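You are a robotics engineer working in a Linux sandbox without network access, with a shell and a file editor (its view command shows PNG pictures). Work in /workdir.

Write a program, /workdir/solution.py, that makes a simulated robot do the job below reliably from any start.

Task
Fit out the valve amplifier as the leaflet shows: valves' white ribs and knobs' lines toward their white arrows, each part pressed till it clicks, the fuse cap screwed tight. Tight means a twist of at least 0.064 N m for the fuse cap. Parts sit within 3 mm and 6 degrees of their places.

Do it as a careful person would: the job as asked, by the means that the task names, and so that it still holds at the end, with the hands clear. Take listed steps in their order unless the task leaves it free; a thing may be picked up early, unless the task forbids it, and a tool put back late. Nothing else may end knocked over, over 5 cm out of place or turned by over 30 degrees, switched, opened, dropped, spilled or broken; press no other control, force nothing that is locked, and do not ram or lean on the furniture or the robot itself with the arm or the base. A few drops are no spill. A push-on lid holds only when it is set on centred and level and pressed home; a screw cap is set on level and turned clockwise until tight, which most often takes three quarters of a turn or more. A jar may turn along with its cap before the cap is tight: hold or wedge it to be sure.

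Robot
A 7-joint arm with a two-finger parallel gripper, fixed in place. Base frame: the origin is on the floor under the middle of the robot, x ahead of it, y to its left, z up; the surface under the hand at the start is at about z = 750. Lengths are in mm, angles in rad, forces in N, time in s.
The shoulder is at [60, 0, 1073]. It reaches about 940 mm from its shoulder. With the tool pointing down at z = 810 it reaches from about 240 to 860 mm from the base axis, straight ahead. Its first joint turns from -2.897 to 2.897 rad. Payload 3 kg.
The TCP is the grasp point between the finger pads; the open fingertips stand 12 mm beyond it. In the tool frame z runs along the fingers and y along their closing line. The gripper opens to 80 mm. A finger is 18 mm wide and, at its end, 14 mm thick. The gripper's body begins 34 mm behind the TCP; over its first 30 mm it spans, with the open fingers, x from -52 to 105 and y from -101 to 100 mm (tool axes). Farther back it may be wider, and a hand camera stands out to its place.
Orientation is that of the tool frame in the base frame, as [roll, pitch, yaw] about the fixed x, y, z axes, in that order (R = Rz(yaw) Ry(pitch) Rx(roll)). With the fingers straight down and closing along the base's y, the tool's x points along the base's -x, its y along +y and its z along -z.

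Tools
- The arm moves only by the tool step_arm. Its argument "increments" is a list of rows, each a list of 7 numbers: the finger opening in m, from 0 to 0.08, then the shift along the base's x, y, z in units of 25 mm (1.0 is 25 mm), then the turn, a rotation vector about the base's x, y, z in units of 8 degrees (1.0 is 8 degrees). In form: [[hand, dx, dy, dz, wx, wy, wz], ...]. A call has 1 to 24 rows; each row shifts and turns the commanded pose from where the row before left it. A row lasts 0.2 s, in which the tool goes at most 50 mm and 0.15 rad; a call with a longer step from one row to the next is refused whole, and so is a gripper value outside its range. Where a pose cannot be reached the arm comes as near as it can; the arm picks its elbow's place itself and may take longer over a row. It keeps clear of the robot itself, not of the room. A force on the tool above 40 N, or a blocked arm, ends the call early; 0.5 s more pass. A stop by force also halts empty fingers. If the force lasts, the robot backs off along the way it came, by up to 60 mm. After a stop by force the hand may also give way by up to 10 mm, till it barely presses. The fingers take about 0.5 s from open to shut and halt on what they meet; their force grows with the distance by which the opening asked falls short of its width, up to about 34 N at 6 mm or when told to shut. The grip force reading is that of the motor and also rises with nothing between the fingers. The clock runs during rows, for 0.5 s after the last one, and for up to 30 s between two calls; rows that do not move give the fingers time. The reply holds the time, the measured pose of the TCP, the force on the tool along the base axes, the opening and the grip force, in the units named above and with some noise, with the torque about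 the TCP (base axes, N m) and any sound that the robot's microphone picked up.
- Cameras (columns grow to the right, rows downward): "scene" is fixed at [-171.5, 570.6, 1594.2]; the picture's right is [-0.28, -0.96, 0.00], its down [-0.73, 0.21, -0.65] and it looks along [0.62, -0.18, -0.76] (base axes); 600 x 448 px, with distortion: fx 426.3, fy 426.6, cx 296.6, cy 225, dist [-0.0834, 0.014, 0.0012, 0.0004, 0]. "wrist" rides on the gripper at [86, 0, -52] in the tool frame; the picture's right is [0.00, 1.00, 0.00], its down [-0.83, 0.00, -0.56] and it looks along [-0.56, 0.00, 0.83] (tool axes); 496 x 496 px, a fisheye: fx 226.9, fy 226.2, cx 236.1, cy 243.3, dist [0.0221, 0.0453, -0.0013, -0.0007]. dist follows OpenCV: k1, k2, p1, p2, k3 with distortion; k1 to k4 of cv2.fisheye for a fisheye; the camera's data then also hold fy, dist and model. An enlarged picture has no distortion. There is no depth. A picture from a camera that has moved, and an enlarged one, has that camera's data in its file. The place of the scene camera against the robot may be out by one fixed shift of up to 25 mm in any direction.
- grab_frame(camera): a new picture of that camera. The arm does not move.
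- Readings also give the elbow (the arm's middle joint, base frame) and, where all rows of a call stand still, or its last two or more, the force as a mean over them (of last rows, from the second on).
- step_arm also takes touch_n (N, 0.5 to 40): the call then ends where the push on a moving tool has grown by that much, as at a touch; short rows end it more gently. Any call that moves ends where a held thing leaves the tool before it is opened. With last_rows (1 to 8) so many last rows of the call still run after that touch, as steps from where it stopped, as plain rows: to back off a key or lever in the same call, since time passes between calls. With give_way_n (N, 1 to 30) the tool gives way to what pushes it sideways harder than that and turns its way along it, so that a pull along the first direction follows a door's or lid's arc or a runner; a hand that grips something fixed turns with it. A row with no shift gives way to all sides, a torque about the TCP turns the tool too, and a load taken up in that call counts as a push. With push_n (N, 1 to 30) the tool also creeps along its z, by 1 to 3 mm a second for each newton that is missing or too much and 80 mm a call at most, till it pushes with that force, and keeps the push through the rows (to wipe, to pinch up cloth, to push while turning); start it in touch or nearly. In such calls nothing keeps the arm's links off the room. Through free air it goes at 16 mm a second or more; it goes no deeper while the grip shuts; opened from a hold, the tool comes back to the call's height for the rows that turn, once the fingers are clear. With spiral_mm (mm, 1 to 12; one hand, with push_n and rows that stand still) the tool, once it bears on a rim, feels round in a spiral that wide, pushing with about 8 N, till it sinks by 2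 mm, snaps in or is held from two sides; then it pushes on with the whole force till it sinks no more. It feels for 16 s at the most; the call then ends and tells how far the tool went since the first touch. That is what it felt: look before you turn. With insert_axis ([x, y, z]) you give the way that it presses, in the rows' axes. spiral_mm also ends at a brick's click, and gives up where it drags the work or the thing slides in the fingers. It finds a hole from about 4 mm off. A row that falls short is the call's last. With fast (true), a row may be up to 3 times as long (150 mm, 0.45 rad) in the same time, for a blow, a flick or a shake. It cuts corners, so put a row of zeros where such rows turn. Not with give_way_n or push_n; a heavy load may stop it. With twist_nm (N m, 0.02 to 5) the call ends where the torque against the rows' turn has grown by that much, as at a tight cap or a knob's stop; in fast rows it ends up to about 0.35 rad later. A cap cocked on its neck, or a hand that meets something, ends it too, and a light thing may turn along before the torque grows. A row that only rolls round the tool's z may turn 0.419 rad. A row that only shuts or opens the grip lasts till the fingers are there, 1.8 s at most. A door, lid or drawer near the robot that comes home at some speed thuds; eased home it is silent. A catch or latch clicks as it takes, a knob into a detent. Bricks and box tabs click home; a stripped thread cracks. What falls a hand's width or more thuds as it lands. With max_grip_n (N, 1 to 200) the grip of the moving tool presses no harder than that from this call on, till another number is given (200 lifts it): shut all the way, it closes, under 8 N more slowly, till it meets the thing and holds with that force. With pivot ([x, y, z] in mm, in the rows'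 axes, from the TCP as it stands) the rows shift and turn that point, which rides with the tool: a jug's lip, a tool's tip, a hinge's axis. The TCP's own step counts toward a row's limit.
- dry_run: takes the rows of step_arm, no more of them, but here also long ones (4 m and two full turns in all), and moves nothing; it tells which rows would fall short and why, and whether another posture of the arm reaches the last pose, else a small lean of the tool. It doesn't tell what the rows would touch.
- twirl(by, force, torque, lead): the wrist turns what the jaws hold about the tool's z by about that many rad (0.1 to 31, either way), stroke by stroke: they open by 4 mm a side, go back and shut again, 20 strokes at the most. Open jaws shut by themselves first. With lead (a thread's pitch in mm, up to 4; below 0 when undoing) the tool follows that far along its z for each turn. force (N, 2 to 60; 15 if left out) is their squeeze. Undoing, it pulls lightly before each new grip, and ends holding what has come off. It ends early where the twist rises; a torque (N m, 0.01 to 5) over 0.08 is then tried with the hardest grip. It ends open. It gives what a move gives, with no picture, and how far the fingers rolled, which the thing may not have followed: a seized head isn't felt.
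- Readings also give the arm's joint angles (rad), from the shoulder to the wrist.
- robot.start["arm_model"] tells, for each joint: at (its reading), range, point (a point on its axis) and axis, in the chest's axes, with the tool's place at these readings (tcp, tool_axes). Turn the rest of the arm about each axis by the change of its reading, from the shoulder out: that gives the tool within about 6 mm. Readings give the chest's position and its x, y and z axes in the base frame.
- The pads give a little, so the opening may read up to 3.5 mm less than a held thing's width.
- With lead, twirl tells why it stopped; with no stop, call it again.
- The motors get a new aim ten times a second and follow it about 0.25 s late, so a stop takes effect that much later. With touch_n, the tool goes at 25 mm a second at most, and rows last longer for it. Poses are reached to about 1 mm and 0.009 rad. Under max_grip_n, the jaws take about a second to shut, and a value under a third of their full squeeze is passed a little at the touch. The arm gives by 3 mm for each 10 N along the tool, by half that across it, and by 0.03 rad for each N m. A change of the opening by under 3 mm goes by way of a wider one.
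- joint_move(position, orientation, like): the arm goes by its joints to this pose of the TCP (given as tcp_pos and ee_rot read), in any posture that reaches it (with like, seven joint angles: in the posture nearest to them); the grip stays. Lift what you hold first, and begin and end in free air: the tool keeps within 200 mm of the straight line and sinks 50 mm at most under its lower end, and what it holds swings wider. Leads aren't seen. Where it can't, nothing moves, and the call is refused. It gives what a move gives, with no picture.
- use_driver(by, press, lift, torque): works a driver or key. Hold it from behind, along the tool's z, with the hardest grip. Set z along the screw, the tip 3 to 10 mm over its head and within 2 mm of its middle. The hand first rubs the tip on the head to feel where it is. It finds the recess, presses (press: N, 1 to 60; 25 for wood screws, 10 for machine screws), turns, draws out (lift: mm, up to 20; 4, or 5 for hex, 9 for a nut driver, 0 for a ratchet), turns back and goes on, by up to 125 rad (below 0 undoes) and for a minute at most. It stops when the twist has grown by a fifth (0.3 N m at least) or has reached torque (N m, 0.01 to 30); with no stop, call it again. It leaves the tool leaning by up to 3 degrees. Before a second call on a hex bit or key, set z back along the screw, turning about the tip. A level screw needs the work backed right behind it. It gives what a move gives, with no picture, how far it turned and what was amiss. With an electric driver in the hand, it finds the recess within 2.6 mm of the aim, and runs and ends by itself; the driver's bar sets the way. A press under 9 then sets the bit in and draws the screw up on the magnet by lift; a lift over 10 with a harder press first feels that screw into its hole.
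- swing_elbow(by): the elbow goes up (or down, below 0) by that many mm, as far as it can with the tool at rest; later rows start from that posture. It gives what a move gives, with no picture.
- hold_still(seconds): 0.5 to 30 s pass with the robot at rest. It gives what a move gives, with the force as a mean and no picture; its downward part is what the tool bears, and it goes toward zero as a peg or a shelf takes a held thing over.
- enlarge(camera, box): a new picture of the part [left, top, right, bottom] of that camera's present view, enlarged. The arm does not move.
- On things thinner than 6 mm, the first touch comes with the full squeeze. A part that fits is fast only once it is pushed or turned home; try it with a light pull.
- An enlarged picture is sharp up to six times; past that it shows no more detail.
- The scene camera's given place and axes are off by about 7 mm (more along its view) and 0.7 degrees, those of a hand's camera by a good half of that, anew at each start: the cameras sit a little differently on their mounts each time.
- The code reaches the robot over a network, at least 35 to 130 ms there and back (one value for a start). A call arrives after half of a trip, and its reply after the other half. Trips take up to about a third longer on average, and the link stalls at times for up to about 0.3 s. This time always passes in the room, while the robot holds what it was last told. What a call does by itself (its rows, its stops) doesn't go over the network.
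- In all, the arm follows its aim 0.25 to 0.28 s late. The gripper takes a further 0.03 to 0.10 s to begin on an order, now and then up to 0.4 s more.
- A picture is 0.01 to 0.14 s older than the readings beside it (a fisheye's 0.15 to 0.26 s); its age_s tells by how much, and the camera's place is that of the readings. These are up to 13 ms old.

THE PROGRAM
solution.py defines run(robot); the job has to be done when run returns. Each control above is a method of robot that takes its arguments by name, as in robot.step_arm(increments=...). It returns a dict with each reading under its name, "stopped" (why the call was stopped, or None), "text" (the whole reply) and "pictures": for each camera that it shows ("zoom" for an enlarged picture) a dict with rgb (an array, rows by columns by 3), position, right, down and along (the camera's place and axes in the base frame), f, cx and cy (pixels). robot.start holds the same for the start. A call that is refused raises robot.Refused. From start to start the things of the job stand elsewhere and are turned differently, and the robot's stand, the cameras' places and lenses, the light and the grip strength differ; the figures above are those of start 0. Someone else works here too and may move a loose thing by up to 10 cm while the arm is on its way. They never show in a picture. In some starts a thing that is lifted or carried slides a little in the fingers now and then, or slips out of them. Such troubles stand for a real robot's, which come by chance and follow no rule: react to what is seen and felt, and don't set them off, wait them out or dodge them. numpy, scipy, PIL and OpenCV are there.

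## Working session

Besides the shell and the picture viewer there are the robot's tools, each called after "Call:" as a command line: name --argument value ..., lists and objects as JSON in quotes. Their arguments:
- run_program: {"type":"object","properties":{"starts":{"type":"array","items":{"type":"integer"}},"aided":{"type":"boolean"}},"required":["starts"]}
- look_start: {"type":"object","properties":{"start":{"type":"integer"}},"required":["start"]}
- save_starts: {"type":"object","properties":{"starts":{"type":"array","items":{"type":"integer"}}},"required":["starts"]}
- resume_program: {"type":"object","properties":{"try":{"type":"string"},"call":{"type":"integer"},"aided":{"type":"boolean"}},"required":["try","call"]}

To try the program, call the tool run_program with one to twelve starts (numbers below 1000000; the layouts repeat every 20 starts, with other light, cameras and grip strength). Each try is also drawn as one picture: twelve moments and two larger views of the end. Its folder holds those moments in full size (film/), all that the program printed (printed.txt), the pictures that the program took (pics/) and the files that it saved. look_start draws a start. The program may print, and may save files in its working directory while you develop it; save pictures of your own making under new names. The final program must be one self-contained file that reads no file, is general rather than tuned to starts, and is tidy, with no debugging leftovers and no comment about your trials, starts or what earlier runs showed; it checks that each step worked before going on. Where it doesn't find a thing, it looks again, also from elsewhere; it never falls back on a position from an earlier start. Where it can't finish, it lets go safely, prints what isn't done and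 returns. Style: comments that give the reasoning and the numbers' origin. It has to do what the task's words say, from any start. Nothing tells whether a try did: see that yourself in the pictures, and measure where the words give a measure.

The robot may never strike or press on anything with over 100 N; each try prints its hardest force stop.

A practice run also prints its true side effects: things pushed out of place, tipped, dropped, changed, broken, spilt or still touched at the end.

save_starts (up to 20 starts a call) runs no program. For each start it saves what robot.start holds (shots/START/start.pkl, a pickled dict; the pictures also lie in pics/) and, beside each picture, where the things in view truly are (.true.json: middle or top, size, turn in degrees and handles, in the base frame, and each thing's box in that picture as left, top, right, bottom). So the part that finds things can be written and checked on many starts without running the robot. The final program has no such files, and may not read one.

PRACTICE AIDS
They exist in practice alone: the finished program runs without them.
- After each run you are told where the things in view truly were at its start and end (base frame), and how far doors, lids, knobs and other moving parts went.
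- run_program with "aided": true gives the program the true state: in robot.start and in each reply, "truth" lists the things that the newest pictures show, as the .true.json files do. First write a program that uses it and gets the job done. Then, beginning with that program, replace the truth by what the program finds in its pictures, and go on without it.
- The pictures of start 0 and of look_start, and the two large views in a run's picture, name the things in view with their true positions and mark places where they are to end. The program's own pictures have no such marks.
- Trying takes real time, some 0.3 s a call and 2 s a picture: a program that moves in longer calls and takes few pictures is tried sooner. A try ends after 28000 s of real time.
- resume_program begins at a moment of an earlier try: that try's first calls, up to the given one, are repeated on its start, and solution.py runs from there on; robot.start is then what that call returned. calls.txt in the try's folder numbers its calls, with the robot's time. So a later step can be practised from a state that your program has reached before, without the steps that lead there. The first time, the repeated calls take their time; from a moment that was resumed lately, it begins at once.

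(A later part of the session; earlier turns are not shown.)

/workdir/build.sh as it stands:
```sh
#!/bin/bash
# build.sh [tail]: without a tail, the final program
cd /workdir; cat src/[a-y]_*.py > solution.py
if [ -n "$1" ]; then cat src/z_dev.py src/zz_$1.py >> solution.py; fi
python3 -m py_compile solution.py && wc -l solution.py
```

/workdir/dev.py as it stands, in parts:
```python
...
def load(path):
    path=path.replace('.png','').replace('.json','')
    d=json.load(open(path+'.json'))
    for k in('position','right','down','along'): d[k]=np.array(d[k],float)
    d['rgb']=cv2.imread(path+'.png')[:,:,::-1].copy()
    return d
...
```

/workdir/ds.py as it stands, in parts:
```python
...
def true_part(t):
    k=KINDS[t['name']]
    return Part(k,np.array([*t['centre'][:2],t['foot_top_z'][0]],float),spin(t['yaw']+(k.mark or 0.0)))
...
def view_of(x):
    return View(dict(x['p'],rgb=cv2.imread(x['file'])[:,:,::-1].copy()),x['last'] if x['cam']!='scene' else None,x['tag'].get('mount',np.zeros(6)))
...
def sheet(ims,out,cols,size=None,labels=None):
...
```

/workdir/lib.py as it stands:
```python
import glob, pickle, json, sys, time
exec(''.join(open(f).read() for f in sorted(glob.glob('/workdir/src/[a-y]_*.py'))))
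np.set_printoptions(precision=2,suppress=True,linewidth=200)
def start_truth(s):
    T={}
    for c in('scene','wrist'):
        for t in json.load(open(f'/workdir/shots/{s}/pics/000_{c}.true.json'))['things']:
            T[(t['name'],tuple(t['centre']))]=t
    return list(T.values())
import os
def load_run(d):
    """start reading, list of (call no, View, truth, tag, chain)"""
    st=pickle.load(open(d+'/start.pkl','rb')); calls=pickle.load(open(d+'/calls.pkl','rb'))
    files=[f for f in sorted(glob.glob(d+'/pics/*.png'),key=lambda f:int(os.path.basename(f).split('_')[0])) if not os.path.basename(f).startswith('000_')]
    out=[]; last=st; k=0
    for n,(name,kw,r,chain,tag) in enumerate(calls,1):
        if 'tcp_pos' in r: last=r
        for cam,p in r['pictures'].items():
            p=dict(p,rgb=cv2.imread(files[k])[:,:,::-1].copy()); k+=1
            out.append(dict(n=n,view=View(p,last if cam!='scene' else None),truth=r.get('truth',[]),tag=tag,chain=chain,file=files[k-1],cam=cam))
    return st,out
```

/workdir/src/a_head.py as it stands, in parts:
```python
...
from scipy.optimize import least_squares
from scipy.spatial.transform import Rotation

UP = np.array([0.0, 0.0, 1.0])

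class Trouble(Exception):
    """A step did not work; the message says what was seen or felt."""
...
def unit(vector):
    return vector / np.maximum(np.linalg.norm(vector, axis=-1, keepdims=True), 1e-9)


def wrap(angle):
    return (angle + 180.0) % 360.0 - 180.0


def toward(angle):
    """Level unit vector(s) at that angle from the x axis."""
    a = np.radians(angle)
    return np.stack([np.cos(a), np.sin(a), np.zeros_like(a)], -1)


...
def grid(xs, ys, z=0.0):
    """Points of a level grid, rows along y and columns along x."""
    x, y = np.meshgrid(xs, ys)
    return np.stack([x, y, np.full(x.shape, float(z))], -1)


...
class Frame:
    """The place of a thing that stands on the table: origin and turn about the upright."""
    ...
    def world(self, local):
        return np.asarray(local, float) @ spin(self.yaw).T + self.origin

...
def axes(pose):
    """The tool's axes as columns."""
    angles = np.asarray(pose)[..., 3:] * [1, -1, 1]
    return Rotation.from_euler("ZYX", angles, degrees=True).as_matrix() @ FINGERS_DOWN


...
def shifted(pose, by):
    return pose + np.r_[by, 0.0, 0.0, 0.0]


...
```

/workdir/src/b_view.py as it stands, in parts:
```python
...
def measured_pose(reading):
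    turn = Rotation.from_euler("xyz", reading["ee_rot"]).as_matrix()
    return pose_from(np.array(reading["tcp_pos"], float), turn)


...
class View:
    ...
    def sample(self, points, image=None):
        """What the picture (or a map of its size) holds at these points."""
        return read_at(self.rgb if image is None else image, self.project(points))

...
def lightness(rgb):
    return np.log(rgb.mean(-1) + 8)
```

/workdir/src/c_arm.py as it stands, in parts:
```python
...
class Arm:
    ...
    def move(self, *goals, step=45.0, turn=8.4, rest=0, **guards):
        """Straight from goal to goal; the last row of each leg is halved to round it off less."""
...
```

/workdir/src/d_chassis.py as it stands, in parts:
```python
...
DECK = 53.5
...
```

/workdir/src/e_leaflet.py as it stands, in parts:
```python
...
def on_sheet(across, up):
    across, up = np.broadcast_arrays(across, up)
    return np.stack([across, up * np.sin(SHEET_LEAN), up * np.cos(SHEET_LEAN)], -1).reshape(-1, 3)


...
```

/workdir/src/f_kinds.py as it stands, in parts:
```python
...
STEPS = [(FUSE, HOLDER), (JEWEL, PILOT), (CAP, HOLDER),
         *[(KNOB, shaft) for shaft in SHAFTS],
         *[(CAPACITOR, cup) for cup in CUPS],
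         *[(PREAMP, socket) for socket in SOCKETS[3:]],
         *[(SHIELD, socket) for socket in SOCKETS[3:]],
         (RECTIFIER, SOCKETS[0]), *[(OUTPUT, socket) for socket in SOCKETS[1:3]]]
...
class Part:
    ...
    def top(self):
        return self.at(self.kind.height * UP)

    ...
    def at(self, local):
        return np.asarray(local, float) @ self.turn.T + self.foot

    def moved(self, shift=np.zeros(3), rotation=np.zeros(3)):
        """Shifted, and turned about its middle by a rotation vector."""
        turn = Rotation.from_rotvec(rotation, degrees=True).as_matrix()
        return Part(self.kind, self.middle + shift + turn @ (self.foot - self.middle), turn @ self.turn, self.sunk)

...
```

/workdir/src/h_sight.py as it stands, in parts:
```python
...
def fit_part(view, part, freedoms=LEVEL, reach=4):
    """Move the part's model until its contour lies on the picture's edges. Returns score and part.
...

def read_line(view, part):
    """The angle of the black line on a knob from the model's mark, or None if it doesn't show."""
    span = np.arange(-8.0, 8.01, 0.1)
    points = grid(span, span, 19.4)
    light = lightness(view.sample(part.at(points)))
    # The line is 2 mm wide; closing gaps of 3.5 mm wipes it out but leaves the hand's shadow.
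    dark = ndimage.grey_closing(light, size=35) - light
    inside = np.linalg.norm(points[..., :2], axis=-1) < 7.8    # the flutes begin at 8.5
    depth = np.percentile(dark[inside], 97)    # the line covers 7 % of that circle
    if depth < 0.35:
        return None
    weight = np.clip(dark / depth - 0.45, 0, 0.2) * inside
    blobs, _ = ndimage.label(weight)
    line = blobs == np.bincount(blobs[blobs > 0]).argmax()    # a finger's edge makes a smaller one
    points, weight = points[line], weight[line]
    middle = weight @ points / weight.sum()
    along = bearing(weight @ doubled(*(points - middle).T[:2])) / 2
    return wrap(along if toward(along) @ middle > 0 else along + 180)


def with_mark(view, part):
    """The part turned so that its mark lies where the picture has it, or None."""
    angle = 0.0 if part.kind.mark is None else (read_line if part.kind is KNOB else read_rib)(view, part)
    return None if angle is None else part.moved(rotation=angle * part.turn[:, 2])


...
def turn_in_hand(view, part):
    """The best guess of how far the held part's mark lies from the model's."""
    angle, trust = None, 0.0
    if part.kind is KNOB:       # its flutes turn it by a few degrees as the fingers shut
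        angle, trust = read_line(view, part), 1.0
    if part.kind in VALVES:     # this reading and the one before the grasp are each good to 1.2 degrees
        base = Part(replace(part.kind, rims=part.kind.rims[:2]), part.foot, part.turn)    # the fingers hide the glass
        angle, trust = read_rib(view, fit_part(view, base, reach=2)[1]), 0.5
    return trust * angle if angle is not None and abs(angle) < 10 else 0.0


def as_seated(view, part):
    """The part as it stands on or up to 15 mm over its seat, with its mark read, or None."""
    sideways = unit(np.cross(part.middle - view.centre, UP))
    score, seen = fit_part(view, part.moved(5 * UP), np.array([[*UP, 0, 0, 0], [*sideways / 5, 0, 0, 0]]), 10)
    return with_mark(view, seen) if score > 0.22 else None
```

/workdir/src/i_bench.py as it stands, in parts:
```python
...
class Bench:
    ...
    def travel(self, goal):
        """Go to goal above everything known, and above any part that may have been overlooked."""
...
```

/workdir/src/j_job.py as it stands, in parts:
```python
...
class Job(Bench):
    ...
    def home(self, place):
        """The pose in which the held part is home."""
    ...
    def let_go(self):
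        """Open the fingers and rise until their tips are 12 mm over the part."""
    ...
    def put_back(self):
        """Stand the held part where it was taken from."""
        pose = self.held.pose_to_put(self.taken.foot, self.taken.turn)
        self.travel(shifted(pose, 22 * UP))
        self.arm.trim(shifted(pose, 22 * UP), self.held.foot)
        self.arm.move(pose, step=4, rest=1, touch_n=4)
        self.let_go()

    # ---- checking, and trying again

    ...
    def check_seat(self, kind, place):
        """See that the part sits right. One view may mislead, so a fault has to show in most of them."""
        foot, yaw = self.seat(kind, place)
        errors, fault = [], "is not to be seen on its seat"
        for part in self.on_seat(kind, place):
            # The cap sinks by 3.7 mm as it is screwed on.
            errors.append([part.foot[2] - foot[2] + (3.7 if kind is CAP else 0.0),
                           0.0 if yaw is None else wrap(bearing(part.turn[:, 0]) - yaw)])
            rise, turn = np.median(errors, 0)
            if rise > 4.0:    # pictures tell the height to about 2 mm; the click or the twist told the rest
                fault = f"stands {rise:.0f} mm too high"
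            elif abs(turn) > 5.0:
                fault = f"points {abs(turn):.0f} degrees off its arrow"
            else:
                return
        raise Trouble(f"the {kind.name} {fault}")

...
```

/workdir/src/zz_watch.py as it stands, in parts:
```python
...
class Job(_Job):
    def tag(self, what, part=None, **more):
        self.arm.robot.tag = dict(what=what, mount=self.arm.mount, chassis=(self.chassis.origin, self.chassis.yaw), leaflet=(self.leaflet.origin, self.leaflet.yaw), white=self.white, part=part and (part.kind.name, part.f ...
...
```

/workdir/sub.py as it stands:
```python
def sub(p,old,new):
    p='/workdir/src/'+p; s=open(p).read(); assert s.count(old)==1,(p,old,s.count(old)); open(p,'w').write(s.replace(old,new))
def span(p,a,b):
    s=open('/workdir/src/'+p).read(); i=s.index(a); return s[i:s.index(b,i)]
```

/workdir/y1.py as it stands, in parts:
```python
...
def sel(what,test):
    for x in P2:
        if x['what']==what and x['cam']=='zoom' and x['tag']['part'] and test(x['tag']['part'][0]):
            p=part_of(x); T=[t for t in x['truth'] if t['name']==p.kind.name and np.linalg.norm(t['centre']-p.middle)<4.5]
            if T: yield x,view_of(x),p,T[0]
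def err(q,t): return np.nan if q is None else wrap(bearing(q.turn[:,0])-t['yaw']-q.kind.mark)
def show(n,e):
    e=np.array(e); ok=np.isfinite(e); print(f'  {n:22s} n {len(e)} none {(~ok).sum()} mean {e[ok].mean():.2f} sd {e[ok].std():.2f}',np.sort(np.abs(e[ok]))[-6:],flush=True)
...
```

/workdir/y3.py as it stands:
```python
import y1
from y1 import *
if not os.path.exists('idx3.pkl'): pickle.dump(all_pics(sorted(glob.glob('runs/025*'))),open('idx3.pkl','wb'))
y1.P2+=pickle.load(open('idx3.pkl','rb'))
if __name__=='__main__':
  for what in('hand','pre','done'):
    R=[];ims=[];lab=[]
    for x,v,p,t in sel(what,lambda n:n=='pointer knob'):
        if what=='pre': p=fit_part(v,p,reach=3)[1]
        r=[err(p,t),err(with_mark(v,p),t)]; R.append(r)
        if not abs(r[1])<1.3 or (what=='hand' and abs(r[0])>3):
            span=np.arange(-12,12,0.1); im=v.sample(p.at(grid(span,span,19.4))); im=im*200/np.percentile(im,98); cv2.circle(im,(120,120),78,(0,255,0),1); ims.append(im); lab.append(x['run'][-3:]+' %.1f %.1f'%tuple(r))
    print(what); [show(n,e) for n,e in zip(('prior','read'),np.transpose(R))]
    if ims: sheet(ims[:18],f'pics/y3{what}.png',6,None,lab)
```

View /workdir/pics/y3hand.png

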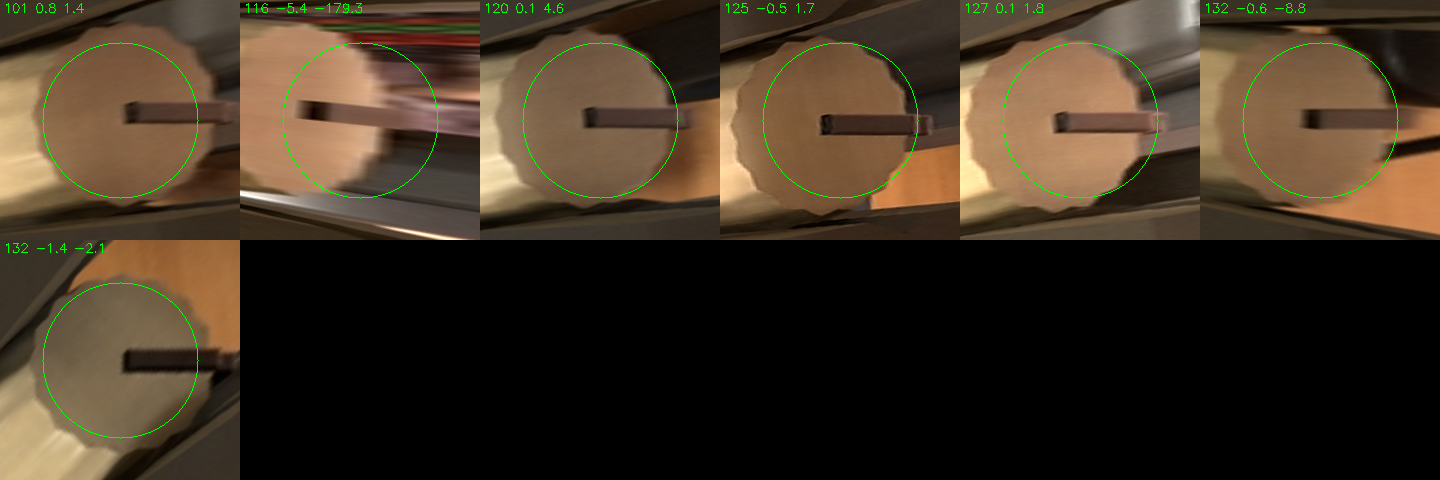

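```bash
cd /workdir && cat > y4.py <<'E'
from y3 import *
from scipy.stats import theilslopes
def line_slant(view, part):
    along, across = np.arange(-6.0, 10.0, 0.25), np.arange(-6.0, 6.01, 0.1)
    light = lightness(view.sample(part.at(grid(along, across, 19.4))))
    bar = ndimage.uniform_filter1d(light, 8, axis=0)
    left, right = bar[:-44] - bar[22:-22], bar[44:] - bar[22:-22]
    lead = np.minimum(left, right) - np.abs(left - right)
    peak = lead.max(0)
    cuts = np.nonzero(peak > max(0.5 * peak.max(), 0.15))[0] if MODE==0 else np.nonzero(peak > 0.2)[0]
    if len(cuts) < 12: return None
    mids=[]
    for c in cuts:
        k = lead[:, c].argmax() + 22
        near = slice(k - 20, k + 21)
        w = np.clip((light[near, c] - bar[k, c]) / -peak[c] + 0.75, 0, 0.5)
        mids.append(w @ across[near] / w.sum())
    return np.degrees(np.arctan(theilslopes(mids, along[cuts])[0]))
def e2(v,p,t):
    a=line_slant(v,p); return np.nan if a is None else err(p.moved(rotation=a*p.turn[:,2]),t)
for what in('hand','pre','done'):
    R=[]
    for x,v,p,t in sel(what,lambda n:n=='pointer knob'):
        A=axes(v.pose); z=np.zeros(3); side=unit(np.cross(p.middle-v.centre,UP))
        q={'pre':lambda:fit_part(v,p,reach=3),'hand':lambda:fit_part(v,p,np.array([np.r_[A[:,0],z],np.r_[A[:,1],z]]),3),'done':lambda:fit_part(v,p.moved(5*UP),np.array([[*UP,0,0,0],[*side/5,0,0,0]]),10)}[what]()[1]
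        r=[err(with_mark(v,q),t)]
        for MODE in(0,1): r+=[e2(v,p,t),e2(v,q,t)]
        R.append(r)
    print(what); [show(n,e) for n,e in zip(('fit+read','ridge0','fit+ridge0','ridge1','fit+ridge1'),np.transpose(R))]
E
time python3 y4.py
```

```text
hand
  fit+read               n 106 none 0 mean -0.13 sd 1.34 [ 1.    1.02  1.06  1.13  1.94 12.87]
  ridge0                 n 106 none 13 mean -0.08 sd 1.86 [ 1.09  1.13  1.28  1.37  7.39 15.78]
  fit+ridge0             n 106 none 15 mean 0.04 sd 0.55 [0.84 0.88 1.08 1.08 1.39 3.34]
  ridge1                 n 106 none 0 mean -0.04 sd 1.89 [ 1.09  1.1   1.19  1.42 10.8  15.53]
  fit+ridge1             n 106 none 0 mean 0.01 sd 0.45 [0.95 0.97 1.04 1.07 1.1  1.31]
pre
  fit+read               n 106 none 0 mean 0.03 sd 0.44 [0.85 0.85 0.85 0.91 0.96 0.97]
  ridge0                 n 106 none 0 mean 0.04 sd 0.45 [0.87 0.87 0.92 0.93 0.94 1.28]
  fit+ridge0             n 106 none 0 mean 0.04 sd 0.45 [0.91 0.92 0.94 0.94 0.95 1.3 ]
  ridge1                 n 106 none 0 mean 0.04 sd 0.45 [0.88 0.89 0.91 0.92 0.94 1.37]
  fit+ridge1             n 106 none 0 mean 0.04 sd 0.45 [0.9  0.91 0.92 0.92 0.95 1.34]
done
  fit+read               n 114 none 0 mean -0.06 sd 0.43 [0.77 0.79 0.83 0.95 1.   1.02]
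  ridge0                 n 114 none 0 mean -0.05 sd 0.40 [0.76 0.77 0.79 0.81 0.82 0.95]
  fit+ridge0             n 114 none 0 mean -0.06 sd 0.40 [0.78 0.78 0.79 0.81 0.83 0.93]
  ridge1                 n 114 none 0 mean -0.05 sd 0.41 [0.79 0.8  0.82 0.83 0.92 0.97]
  fit+ridge1             n 114 none 0 mean -0.05 sd 0.40 [0.76 0.76 0.81 0.84 0.89 0.9 ]
real	0m36.754s
user	0m35.830s
sys	0m0.894s
```

View /workdir/pics/y3done.png

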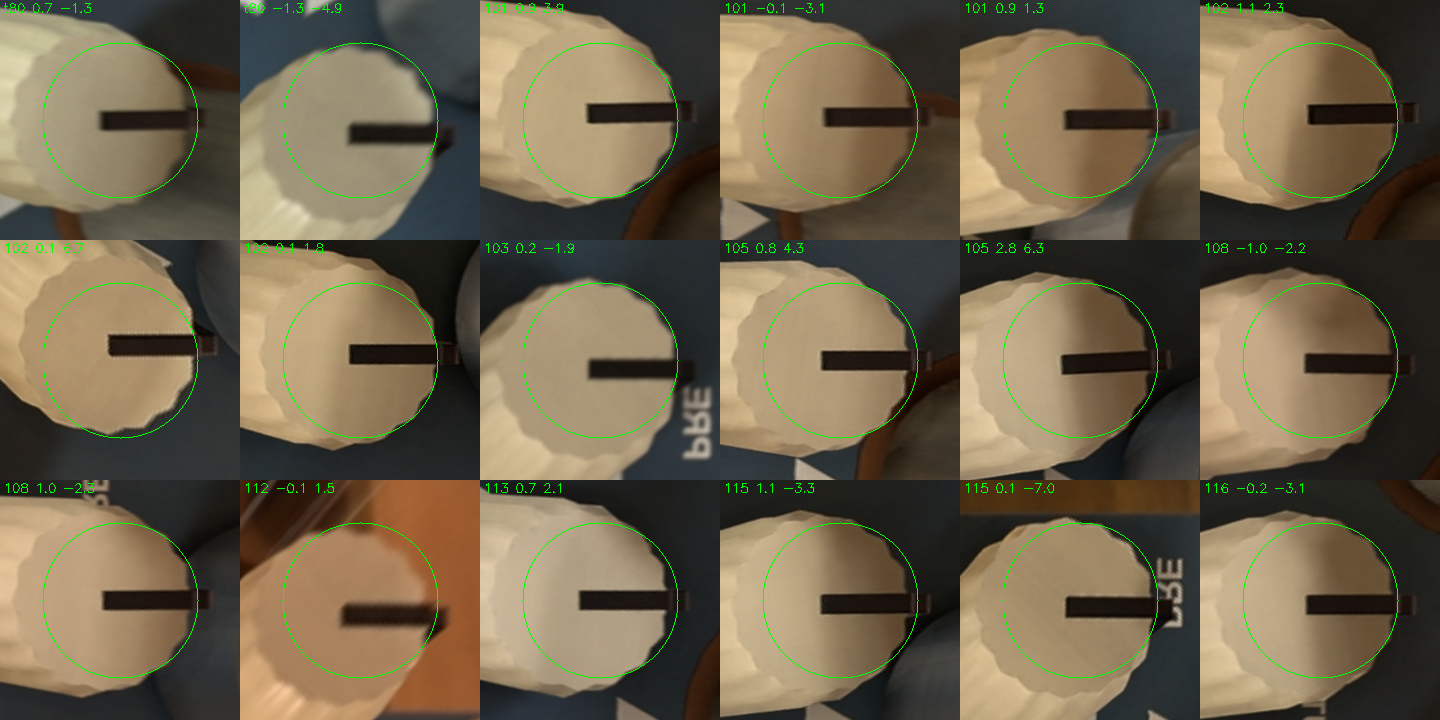

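```bash
cd /workdir && python3 - <<'E'
from sub import *
sub('h_sight.py','''        angle, trust = read_line(view, part), 1.0
''','''        angle, trust = read_line(view, fit_part(view, part, reach=3)[1]), 1.0
''')
sub('j_job.py','''            elif abs(turn) > 5.0:
''','''            elif abs(turn) > 4.5:    # 6 are allowed; lines read to 0.5 and ribs to 1.3
''')
E
cat > y5.py <<'E'
from y3 import *
for nm,test in(('knob',lambda n:n=='pointer knob'),('valve',lambda n:n.endswith(' valve'))):
    R=[]
    for x,v,p,t in sel('hand',test):
        R.append([err(p,t),err(p.moved(rotation=turn_in_hand(v,p)*p.turn[:,2]),t)])
    print(nm); [show(n,e) for n,e in zip(('prior','new'),np.transpose(R))]
R=[]
for x,v,p,t in sel('done',lambda n:n.endswith(' valve')):
    if x['run'].startswith('025'): R.append([err(p,t),err(as_seated(v,p),t)])
[show(n,e) for n,e in zip(('valve true err','done read'),np.transpose(R))]
E
python3 y5.py
```

```text
knob
  prior                  n 106 none 0 mean -0.08 sd 0.94 [2.11 2.19 2.32 2.73 2.75 5.44]
  new                    n 106 none 0 mean 0.01 sd 0.94 [1.06 1.23 1.96 1.99 5.44 5.59]
valve
  prior                  n 129 none 0 mean -0.56 sd 1.20 [2.64 2.95 3.03 3.19 3.23 4.99]
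  new                    n 129 none 0 mean -0.28 sd 0.91 [1.96 1.99 2.01 2.01 2.23 2.34]
  valve true err         n 61 none 0 mean -0.27 sd 1.01 [1.69 1.69 1.9  1.91 1.97 2.29]
  done read              n 61 none 0 mean -0.14 sd 1.14 [1.55 1.7  1.84 2.13 2.33 5.91]
```

```bash
cd /workdir && python3 - <<'E'
from sub import *
sub('h_sight.py',span('h_sight.py','def read_line','def with_mark'),'''KNOB_TOP = 19.4


def line_slant(view, part):
    """The angle, up to some 20 degrees, of a knob's black line from the model's mark, or None."""
    along, across = np.arange(-6.0, 10.0, 0.25), np.arange(-6.0, 6.01, 0.1)
    light = lightness(view.sample(part.at(grid(along, across, KNOB_TOP))))
    # The line is 2 mm wide and has the same cream on both sides, unlike a shadow or the knob's edge.
    bar = ndimage.uniform_filter1d(light, 8, axis=0)
    left, right = bar[:-44] - bar[22:-22], bar[44:] - bar[22:-22]
    lead = np.minimum(left, right) - np.abs(left - right)
    cuts = np.nonzero(lead.max(0) > 0.2)[0]
    if len(cuts) < 12:    # 3 mm of its 9
        return None
    middles = []
    for cut in cuts:
        row = lead[:, cut].argmax() + 22
        near = slice(row - 20, row + 21)
        weight = np.clip((bar[row, cut] - light[near, cut]) / lead[:, cut].max() + 0.75, 0, 0.5)
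        middles.append(weight @ across[near] / weight.sum())
    return np.degrees(np.arctan(theilslopes(middles, along[cuts])[0]))


def read_line(view, part):
    """The same wherever the line points: it starts from the darkest spoke of the knob's top."""
    spokes = np.linspace(3, 7, 9)[:, None, None] * toward(np.arange(0.0, 360, 5)) + KNOB_TOP * UP
    light = lightness(view.sample(part.at(spokes))).mean(0)
    angle = 5.0 * np.argmax(np.minimum(np.roll(light, 8), np.roll(light, -8)) - light)
    for _ in range(2):
        slant = line_slant(view, part.moved(rotation=angle * part.turn[:, 2]))
        if slant is None:
            return None
        angle += slant
    return wrap(angle)


''')
sub('h_sight.py','angle, trust = read_line(view, fit_part(view, part, reach=3)[1]), 1.0','angle, trust = line_slant(view, fit_part(view, part, reach=3)[1]), 1.0')
sub('a_head.py','from scipy.spatial.transform import Rotation\n','from scipy.spatial.transform import Rotation\nfrom scipy.stats import theilslopes\n')
E
cat > y6.py <<'E'
from y3 import *
R=[[err(p,t),err(p.moved(rotation=turn_in_hand(v,p)*p.turn[:,2]),t)] for x,v,p,t in sel('hand',lambda n:n=='pointer knob')]
[show(n,e) for n,e in zip(('prior','hand'),np.transpose(R))]
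rng=np.random.default_rng(0)
show('pre',[err(with_mark(v,fit_part(v,p.moved(rotation=rng.uniform(0,360)*UP),reach=3)[1]),t) for x,v,p,t in sel('pre',lambda n:n=='pointer knob')])
show('done',[err(as_seated(v,p),t) for x,v,p,t in sel('done',lambda n:n=='pointer knob')])
R={}
for x in y1.P2:
    if x['what']=='note' and x['cam']=='zoom':
        T=[t for t in x['truth'] if t['name']=='pointer knob' and np.abs(t['centre']-x['tag']['spot'])[:2].max()<(100 if x['tag']['half']>120 else 5) and t['centre'][2]<790]
        if T:
            v=view_of(x)
            for t in T: R.setdefault(x['tag']['half'],[]).append(err(with_mark(v,fit_part(v,true_part(t).moved(rotation=rng.uniform(0,360)*UP),reach=2)[1]),t))
for k in R: show(str(k),R[k])
E
python3 y6.py
```

```text
  prior                  n 106 none 0 mean -0.08 sd 0.94 [2.11 2.19 2.32 2.73 2.75 5.44]
  hand                   n 106 none 0 mean 0.02 sd 0.58 [1.01 1.05 1.07 1.09 1.35 3.78]
  pre                    n 106 none 0 mean 0.05 sd 0.46 [0.88 0.89 0.9  0.91 0.92 1.51]
  done                   n 114 none 0 mean -0.06 sd 0.40 [0.75 0.76 0.77 0.79 0.84 0.87]
  150                    n 105 none 0 mean -0.12 sd 0.46 [1.01 1.09 1.25 1.45 1.51 1.55]
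  110                    n 105 none 0 mean -0.05 sd 0.47 [1.01 1.04 1.22 1.26 1.32 1.45]
```

```bash
cd /workdir && cat > l1.py <<'E'
from ds import *
P=pickle.load(open('idx2.pkl','rb'))+pickle.load(open('idx3.pkl','rb'))
seen=set(); L=[];D=[];lab=[]
for run in sorted({x['run'] for x in P}):
    n=int(run.split('start')[1])%20
    if n in seen: continue
    seen.add(n)
    xs=[x for x in P if x['run']==run]; tag=next(x['tag'] for x in xs if 'leaflet' in x['tag'])
    ov=dict(xs[0],tag=tag); v=view_of(ov)
    a,u=np.meshgrid(np.arange(-211,211,1.0),np.arange(308,4,-1.0))
    im=v.sample(Frame(*tag['leaflet']).world(on_sheet(a,u)).reshape(*a.shape,3)); L.append(im*230/np.percentile(im,90,axis=(0,1)))
    v=view_of(dict(xs[1],tag=tag)); im=v.sample(Frame(*tag['chassis']).world(grid(np.arange(-165,165,0.85),np.arange(40,-90,-0.85),DECK))); D.append(im*230/np.percentile(im,98,axis=(0,1))); lab.append(n)
o=np.argsort(lab)
sheet([L[k] for k in o],'pics/l1.png',5,380,[lab[k] for k in o]); sheet([D[k] for k in o],'pics/l2.png',4,None,[lab[k] for k in o]); print(sorted(lab))
import collections
S=collections.Counter()
for d in sorted(glob.glob('runs/025*')):
    C=pickle.load(open(d+'/calls.pkl','rb'))
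    print(d[-3:],[(round(float(r['wrist_torque'][2]),2),bool(r['stopped'])) for n,kw,r,ch,t in C if 'twist_nm' in kw][-5:])
    for n,kw,r,ch,t in C:
        for l in r.get('text','').splitlines():
            if 'heard' in l: S[l+' @'+ch[min(2,len(ch)-1)]]+=1
    S['maxF']=max(S['maxF'],max(np.linalg.norm(r['contact_force']) for n,kw,r,ch,t in C if 'contact_force' in r))
print(S)
E
python3 l1.py
```

```text
[0, 1, 2, 3, 4, 5, 6, 7, 8, 9, 10, 11, 12, 13, 14, 15, 16, 17, 18, 19]
114 [(-0.02, False), (-0.05, False), (0.08, True), (-0.01, True), (0.01, True)]
115 [(0.01, False), (0.0, False), (0.01, True), (0.08, True), (0.09, True)]
116 [(-0.03, False), (0.02, False), (0.09, True), (0.04, True), (0.03, True)]
117 [(-0.02, False), (-0.01, False), (-0.04, True), (0.08, True), (0.05, True)]
118 [(-0.04, False), (0.0, False), (0.01, True), (0.01, True), (0.08, True)]
119 [(-0.02, False), (0.0, False), (0.1, True), (0.05, True), (0.07, True)]
120 [(-0.01, False), (0.01, False), (0.09, True), (0.03, True), (0.07, True)]
123 [(-0.02, False), (0.05, False), (0.07, True), (0.05, True), (0.06, True)]
125 [(-0.01, False), (0.0, False), (0.07, True), (0.0, True), (0.02, True)]
127 [(0.0, False), (0.06, False), (0.09, True), (0.03, True), (0.06, True)]
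131 [(-0.03, False), (-0.02, False), (0.02, True), (0.0, True), (0.14, True)]
132 [(0.01, False), (0.02, False), (0.06, True), (-0.06, True), (0.03, True)]
Counter({'heard: snap @push': 137, 'heard: snap @attempt': 33, 'maxF': np.float64(32.96558811852142), 'heard: pop @pick': 2})
```

View /workdir/pics/l1.png

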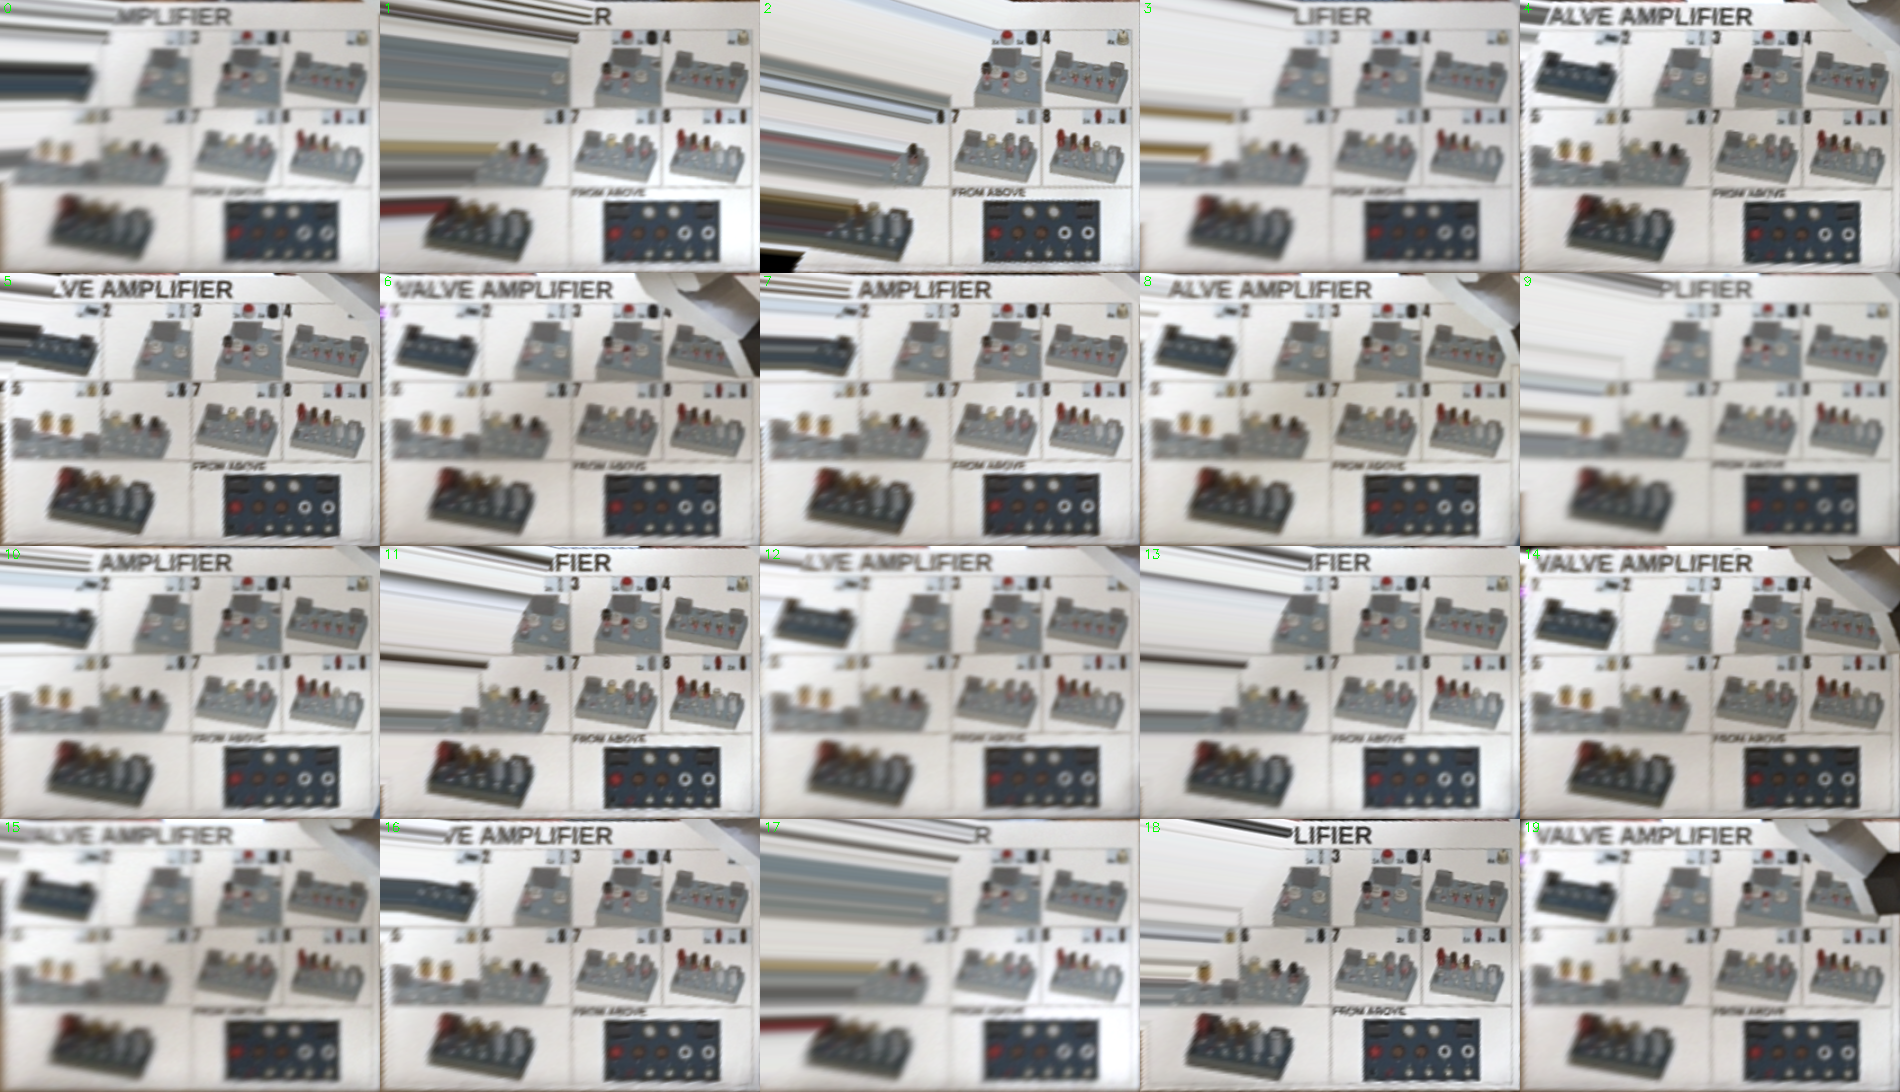

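View /workdir/pics/l2.png

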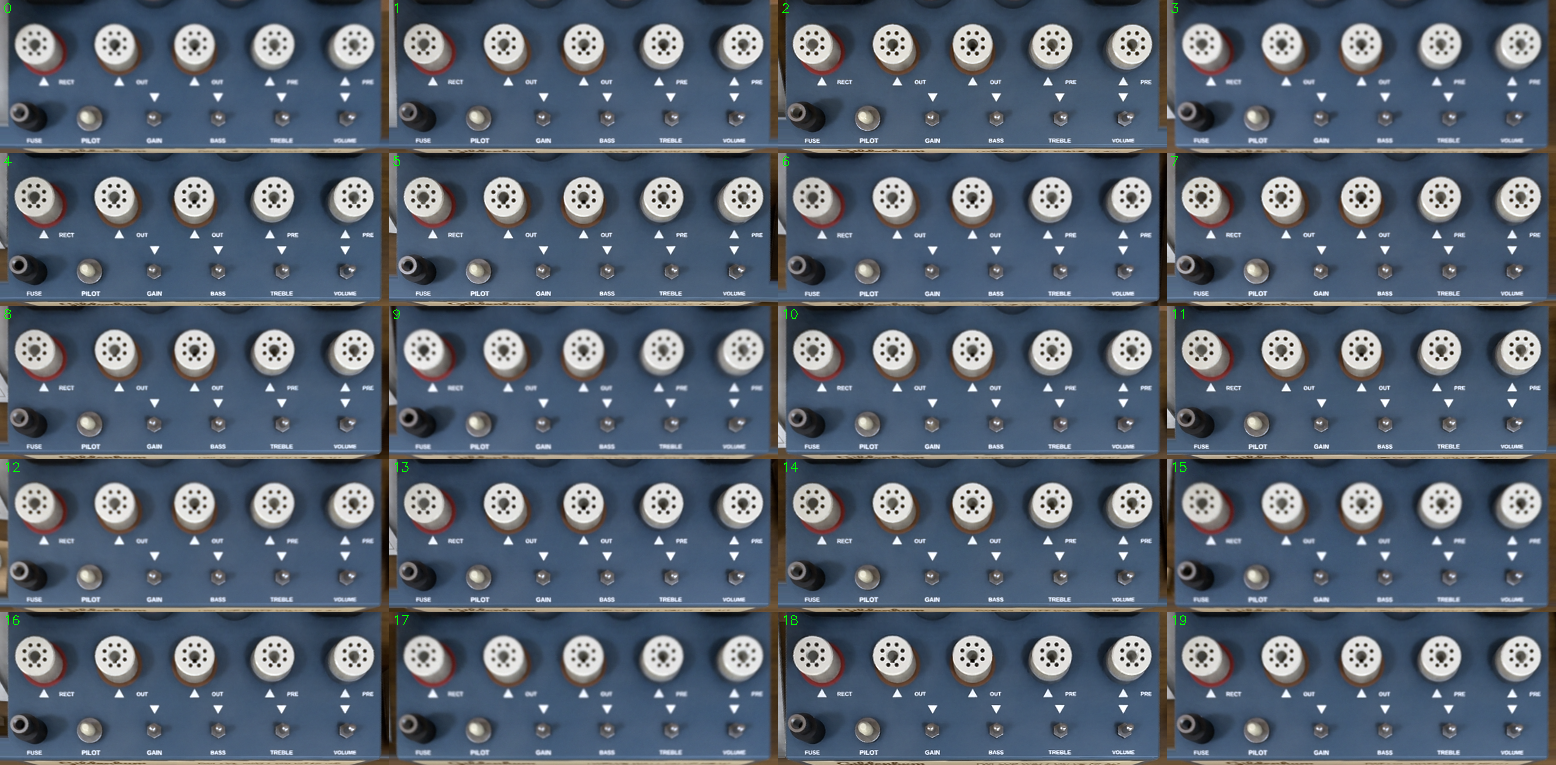

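```bash
cd /workdir && python3 - <<'E'
from ds import *
for d in ['runs/025_start114','runs/025_start132']:
    C=pickle.load(open(d+'/calls.pkl','rb'))
    for n,kw,r,ch,t in C:
        if 'screw' in ch:
            print(ch[0],len(kw['increments']),{k:v for k,v in kw.items() if k!='increments'},measured_pose(r)[2:4],r['contact_force'],r['wrist_torque'],r['opening'],r['gripper_force'],r['stopped'])
    print()
E
grep -l -a 'twist' runs/0[01]*/x.txt runs/0[01]*/printed.txt 2>/dev/null | head
```

```text
move 5 {} [840.6   44.38] [1.1, -1.3, 7.4] [-0.05, 0.0, -0.03] 22.0 22.5 None
move 8 {'twist_nm': 0.16, 'push_n': 4} [840.3  -60.71] [-2.6, -9.0, 3.6] [-0.08, 0.01, 0.05] 22.0 22.8 None
grip 2 {} [840.4  -60.71] [-0.1, 0.1, -0.2] [-0.02, 0.04, 0.01] 33.0 0.0 None
move 11 {} [840.8   89.59] [-0.4, -0.6, 0.3] [0.01, 0.05, 0.0] 33.0 0.1 None
move 2 {} [839.6   89.47] [-0.9, -0.3, 0.0] [-0.03, 0.04, 0.0] 33.0 0.1 None
move 2 {} [839.6   89.47] [0.4, -0.8, -0.6] [-0.01, 0.01, -0.01] 33.0 0.0 None
grip 2 {'max_grip_n': 28} [839.    89.42] [3.3, -0.1, 0.0] [0.0, -0.03, -0.04] 21.9 25.6 None
move 10 {'twist_nm': 0.16, 'push_n': 4} [838.5  -60.48] [0.2, 2.3, 3.8] [-0.08, 0.05, -0.02] 22.0 25.3 None
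grip 2 {} [838.5  -60.48] [0.6, -0.3, -0.3] [-0.02, -0.01, 0.03] 32.9 0.0 None
move 11 {} [839.    89.47] [0.1, 1.1, 0.4] [0.03, 0.0, -0.01] 32.9 0.1 None
move 2 {} [838.6   89.42] [0.3, -0.7, 0.4] [-0.03, 0.04, 0.0] 32.9 0.0 None
grip 2 {'max_grip_n': 28} [838.7  89.3] [3.1, -0.1, 2.6] [-0.05, 0.07, 0.01] 22.4 23.2 None
move 10 {'twist_nm': 0.16} [837.9  -60.94] [1.8, 6.7, 0.3] [0.01, 0.03, -0.02] 22.4 22.3 None
grip 2 {} [837.9 -61. ] [0.6, 0.5, 0.9] [-0.01, 0.01, 0.02] 33.5 0.0 None
move 11 {} [837.6   89.47] [0.1, 0.0, -1.0] [-0.02, 0.03, -0.01] 33.5 0.1 None
grip 2 {'max_grip_n': 28} [837.9   89.42] [3.5, 0.1, 0.3] [0.0, -0.06, 0.0] 22.0 25.2 None
move 10 {'twist_nm': 0.16} [837.4  -61.11] [0.6, 3.0, -0.7] [-0.03, 0.01, 0.02] 22.0 25.6 None
grip 2 {} [838.3 -60.6] [0.6, -0.3, 0.3] [0.0, 0.0, 0.02] 33.0 0.0 None
move 11 {} [837.3   89.42] [0.3, -0.1, 0.3] [-0.01, -0.01, 0.0] 33.0 0.1 None
move 2 {} [838.3  89.3] [-0.6, 0.4, 0.2] [-0.02, 0.01, 0.01] 33.0 0.1 None
grip 2 {'max_grip_n': 28} [838.3  89.3] [-0.2, -1.0, -1.0] [0.01, -0.02, -0.04] 21.8 22.9 None
move 10 {'twist_nm': 0.16} [837.8  -61.05] [0.5, 3.7, -0.5] [0.02, 0.03, -0.04] 21.8 22.8 None
grip 2 {} [837.9 -60.6] [0.0, -0.3, 0.4] [0.02, 0.03, 0.01] 32.7 0.0 None
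move 11 {} [836.7   89.59] [-0.7, 0.6, 0.4] [-0.03, -0.02, -0.02] 32.7 0.0 None
move 2 {} [838.2   89.47] [-0.1, -0.4, 1.2] [0.02, 0.03, -0.03] 32.7 0.1 None
grip 2 {'max_grip_n': 28} [838.1   89.59] [-2.6, -0.3, 0.2] [-0.02, 0.01, -0.01] 22.3 22.8 None
move 10 {'twist_nm': 0.16} [837.5  -60.77] [-4.0, -0.4, -0.2] [0.03, 0.03, -0.02] 22.3 22.6 None
grip 2 {} [837.6 -61. ] [-0.1, -0.4, -0.6] [0.02, -0.01, 0.01] 33.4 0.1 None
move 11 {} [837.9   89.42] [0.0, -0.3, -0.4] [-0.03, -0.02, -0.02] 33.4 0.0 None
grip 2 {'max_grip_n': 28} [837.9   89.47] [-2.1, 0.1, 0.7] [0.01, -0.01, -0.03] 21.5 25.7 None
move 10 {'twist_nm': 0.16} [837.3 -61. ] [-4.0, -0.6, -0.6] [-0.01, 0.05, -0.05] 21.5 25.1 None
grip 2 {} [837.3  -61.11] [0.1, 1.1, -0.1] [-0.02, 0.01, -0.03] 33.0 0.0 None
move 11 {} [835.8   89.42] [0.8, 0.0, -0.3] [0.02, -0.03, -0.02] 33.0 0.0 None
move 2 {} [837.2  89.3] [-0.6, 0.2, -0.3] [0.04, 0.01, 0.04] 33.0 0.0 None
grip 2 {'max_grip_n': 28} [837.3  89.3] [-0.3, -0.1, 0.1] [0.04, -0.04, 0.05] 21.9 24.5 None
move 10 {'twist_nm': 0.16} [837.2  10.4] [-1.7, -1.7, 0.1] [0.03, 0.0, 0.08] 21.8 21.4 stopped in row 6: the torque grew by the amount asked; the commanded pose is now the measured one
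move 6 {'twist_nm': 0.16} [837.2   -3.13] [-1.2, 0.5, 0.1] [-0.06, 0.05, -0.01] 22.4 23.6 stopped in row 3: the torque grew by the amount asked; the commanded pose is now the measured one
move 5 {'twist_nm': 0.16} [837.2  -22.09] [-0.8, -0.5, 0.3] [-0.03, -0.01, 0.01] 21.7 20.9 stopped in row 3: the torque grew by the amount asked; the commanded pose is now the measured one

move 5 {} [841.1   49.59] [-5.4, -2.9, 7.1] [-0.04, 0.03, -0.03] 21.7 24.7 None
move 8 {'twist_nm': 0.16, 'push_n': 4} [840.5  -55.38] [-4.0, -5.1, 3.2] [-0.01, -0.05, 0.0] 21.7 24.8 None
grip 2 {} [840.5  -55.38] [0.7, -0.1, 0.0] [-0.02, 0.02, 0.02] 33.9 0.1 None
move 11 {} [842.2   94.63] [-0.4, 0.6, -0.2] [0.0, 0.01, -0.02] 33.9 0.0 None
move 2 {} [839.7   94.46] [0.6, 0.1, -0.4] [0.01, 0.02, 0.0] 33.9 0.2 None
grip 2 {'max_grip_n': 28} [839.8   94.57] [-3.2, 0.1, -0.6] [-0.01, -0.02, 0.0] 22.2 25.3 None
move 10 {'twist_nm': 0.16, 'push_n': 4} [839.2  -55.61] [-5.5, -5.9, 4.7] [0.0, 0.04, -0.01] 22.2 25.1 None
grip 2 {} [839.1  -55.61] [-0.3, 0.0, 0.5] [0.0, 0.04, 0.02] 33.4 0.1 None
move 11 {} [841.   94.8] [-0.2, -0.5, 0.3] [-0.01, 0.01, -0.02] 33.4 0.1 None
move 2 {} [839.7   94.69] [0.7, -0.2, -0.5] [-0.02, -0.02, -0.02] 33.4 0.0 None
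grip 2 {'max_grip_n': 28} [839.9  94.8] [-3.4, 0.6, 0.0] [0.02, 0.01, 0.01] 21.8 25.7 None
move 10 {'twist_nm': 0.16} [838.9  -55.73] [-1.1, -5.9, 0.5] [0.08, -0.08, 0.0] 21.8 25.6 None
grip 2 {} [838.9 -55.9] [-0.1, 0.6, 0.1] [-0.03, 0.0, 0.0] 32.8 0.0 None
move 11 {} [838.9   94.51] [0.3, -0.2, 0.3] [0.0, 0.0, 0.02] 32.8 0.1 None
grip 2 {'max_grip_n': 28} [838.9   94.51] [-0.6, 0.9, 0.3] [-0.01, 0.03, -0.03] 21.8 24.9 None
move 10 {'twist_nm': 0.16} [838.4  -55.78] [0.5, -5.8, -0.8] [0.03, 0.04, 0.02] 21.8 25.3 None
grip 2 {} [838.4 -55.9] [0.8, 0.4, 1.7] [-0.02, -0.02, -0.01] 32.8 0.1 None
move 11 {} [838.6   94.92] [-0.6, 0.2, -0.8] [0.0, -0.04, 0.0] 32.8 0.0 None
grip 2 {'max_grip_n': 28} [838.5   94.69] [-3.1, 0.8, -0.4] [0.03, 0.02, -0.05] 22.2 25.4 None
move 10 {'twist_nm': 0.16} [837.9  -55.78] [-3.8, -6.7, 0.4] [0.11, -0.11, 0.0] 22.6 24.7 None
grip 2 {} [837.9  -56.01] [0.9, 0.8, -0.3] [-0.01, -0.02, 0.01] 33.4 0.0 None
move 11 {} [838.5  94.8] [-0.8, 0.8, 1.3] [-0.02, 0.02, 0.04] 33.4 0.1 None
grip 2 {'max_grip_n': 28} [838.4  94.8] [-0.8, -0.7, 0.0] [0.02, -0.03, 0.0] 21.9 25.0 None
move 10 {'twist_nm': 0.16} [837.8  -55.73] [-1.1, -2.6, -0.2] [0.01, -0.03, 0.01] 21.9 25.1 None
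grip 2 {} [838.9  -55.32] [0.5, 0.5, -0.4] [-0.03, -0.02, 0.0] 32.7 0.0 None
move 11 {} [837.3   94.69] [-0.2, 1.0, 0.6] [-0.02, 0.03, 0.01] 32.7 0.2 None
move 2 {} [838.9   94.63] [-0.9, -0.8, -0.2] [-0.02, 0.01, 0.0] 32.7 0.1 None
grip 2 {'max_grip_n': 28} [838.9  94.8] [-2.4, -0.9, 0.6] [0.01, 0.04, -0.01] 22.2 25.7 None
move 10 {'twist_nm': 0.16} [838.  -55.9] [-4.0, -3.2, 2.8] [0.02, -0.05, 0.02] 22.2 25.0 None
grip 2 {} [838.1  -56.18] [0.7, 0.0, -0.5] [-0.01, -0.01, 0.0] 32.7 0.1 None
move 11 {} [838.3   94.92] [0.3, -0.6, 0.2] [-0.02, 0.01, 0.03] 32.7 0.0 None
grip 2 {'max_grip_n': 28} [838.3   94.92] [-3.0, 0.6, 0.4] [0.0, -0.01, -0.04] 22.4 24.5 None
move 10 {'twist_nm': 0.16} [838.1   18.83] [-0.3, 2.5, 0.4] [0.01, 0.04, 0.06] 22.3 22.4 stopped in row 6: the torque grew by the amount asked; the commanded pose is now the measured one
move 6 {'twist_nm': 0.16} [838.1   -4.62] [-3.0, 0.9, -0.5] [-0.01, -0.04, -0.06] 22.3 28.1 stopped in row 3: the torque grew by the amount asked; the commanded pose is now the measured one
move 5 {'twist_nm': 0.16} [838.   -25.42] [0.4, 0.0, 0.8] [0.05, -0.05, 0.03] 21.8 25.4 stopped in row 3: the torque grew by the amount asked; the commanded pose is now the measured one

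runs/013_start1/x.txt
```

```bash
cd /workdir && python3 - <<'E'
from sub import *
sub('j_job.py','''        self.arm.move(pose, step=4, rest=1, touch_n=4)
        self.let_go()
''','''        self.arm.move(pose, step=4, rest=1, touch_n=4)
        self.let_go()
        self.loose.append(self.taken)
''')
E
cat src/zz_watch.py > src/zz_fault.py; cat >> src/zz_fault.py <<'E'
_Watch = Job
class Job(_Watch):
    def outlooks(self):
        g = super().outlooks(); next(g)
        yield from g
    def attempt(self, kind, place, number):
        self.number = number
        super().attempt(kind, place, number)
    def press(self, goal):
        if len(self.fitted) == len(STEPS) - 1: raise Trouble('injected: no click')
        super().press(goal)
    def insert(self, place):
        kind = self.held.kind
        if self.number == 0 and all(p.kind is not kind for p in self.fitted):
            self.travel(shifted(self.home(place), (kind.entry + 16) * UP)); self.put_back()
            raise Trouble('injected: put back')
        return super().insert(place)
E
./build.sh fault
```

```text
1642 solution.py
```

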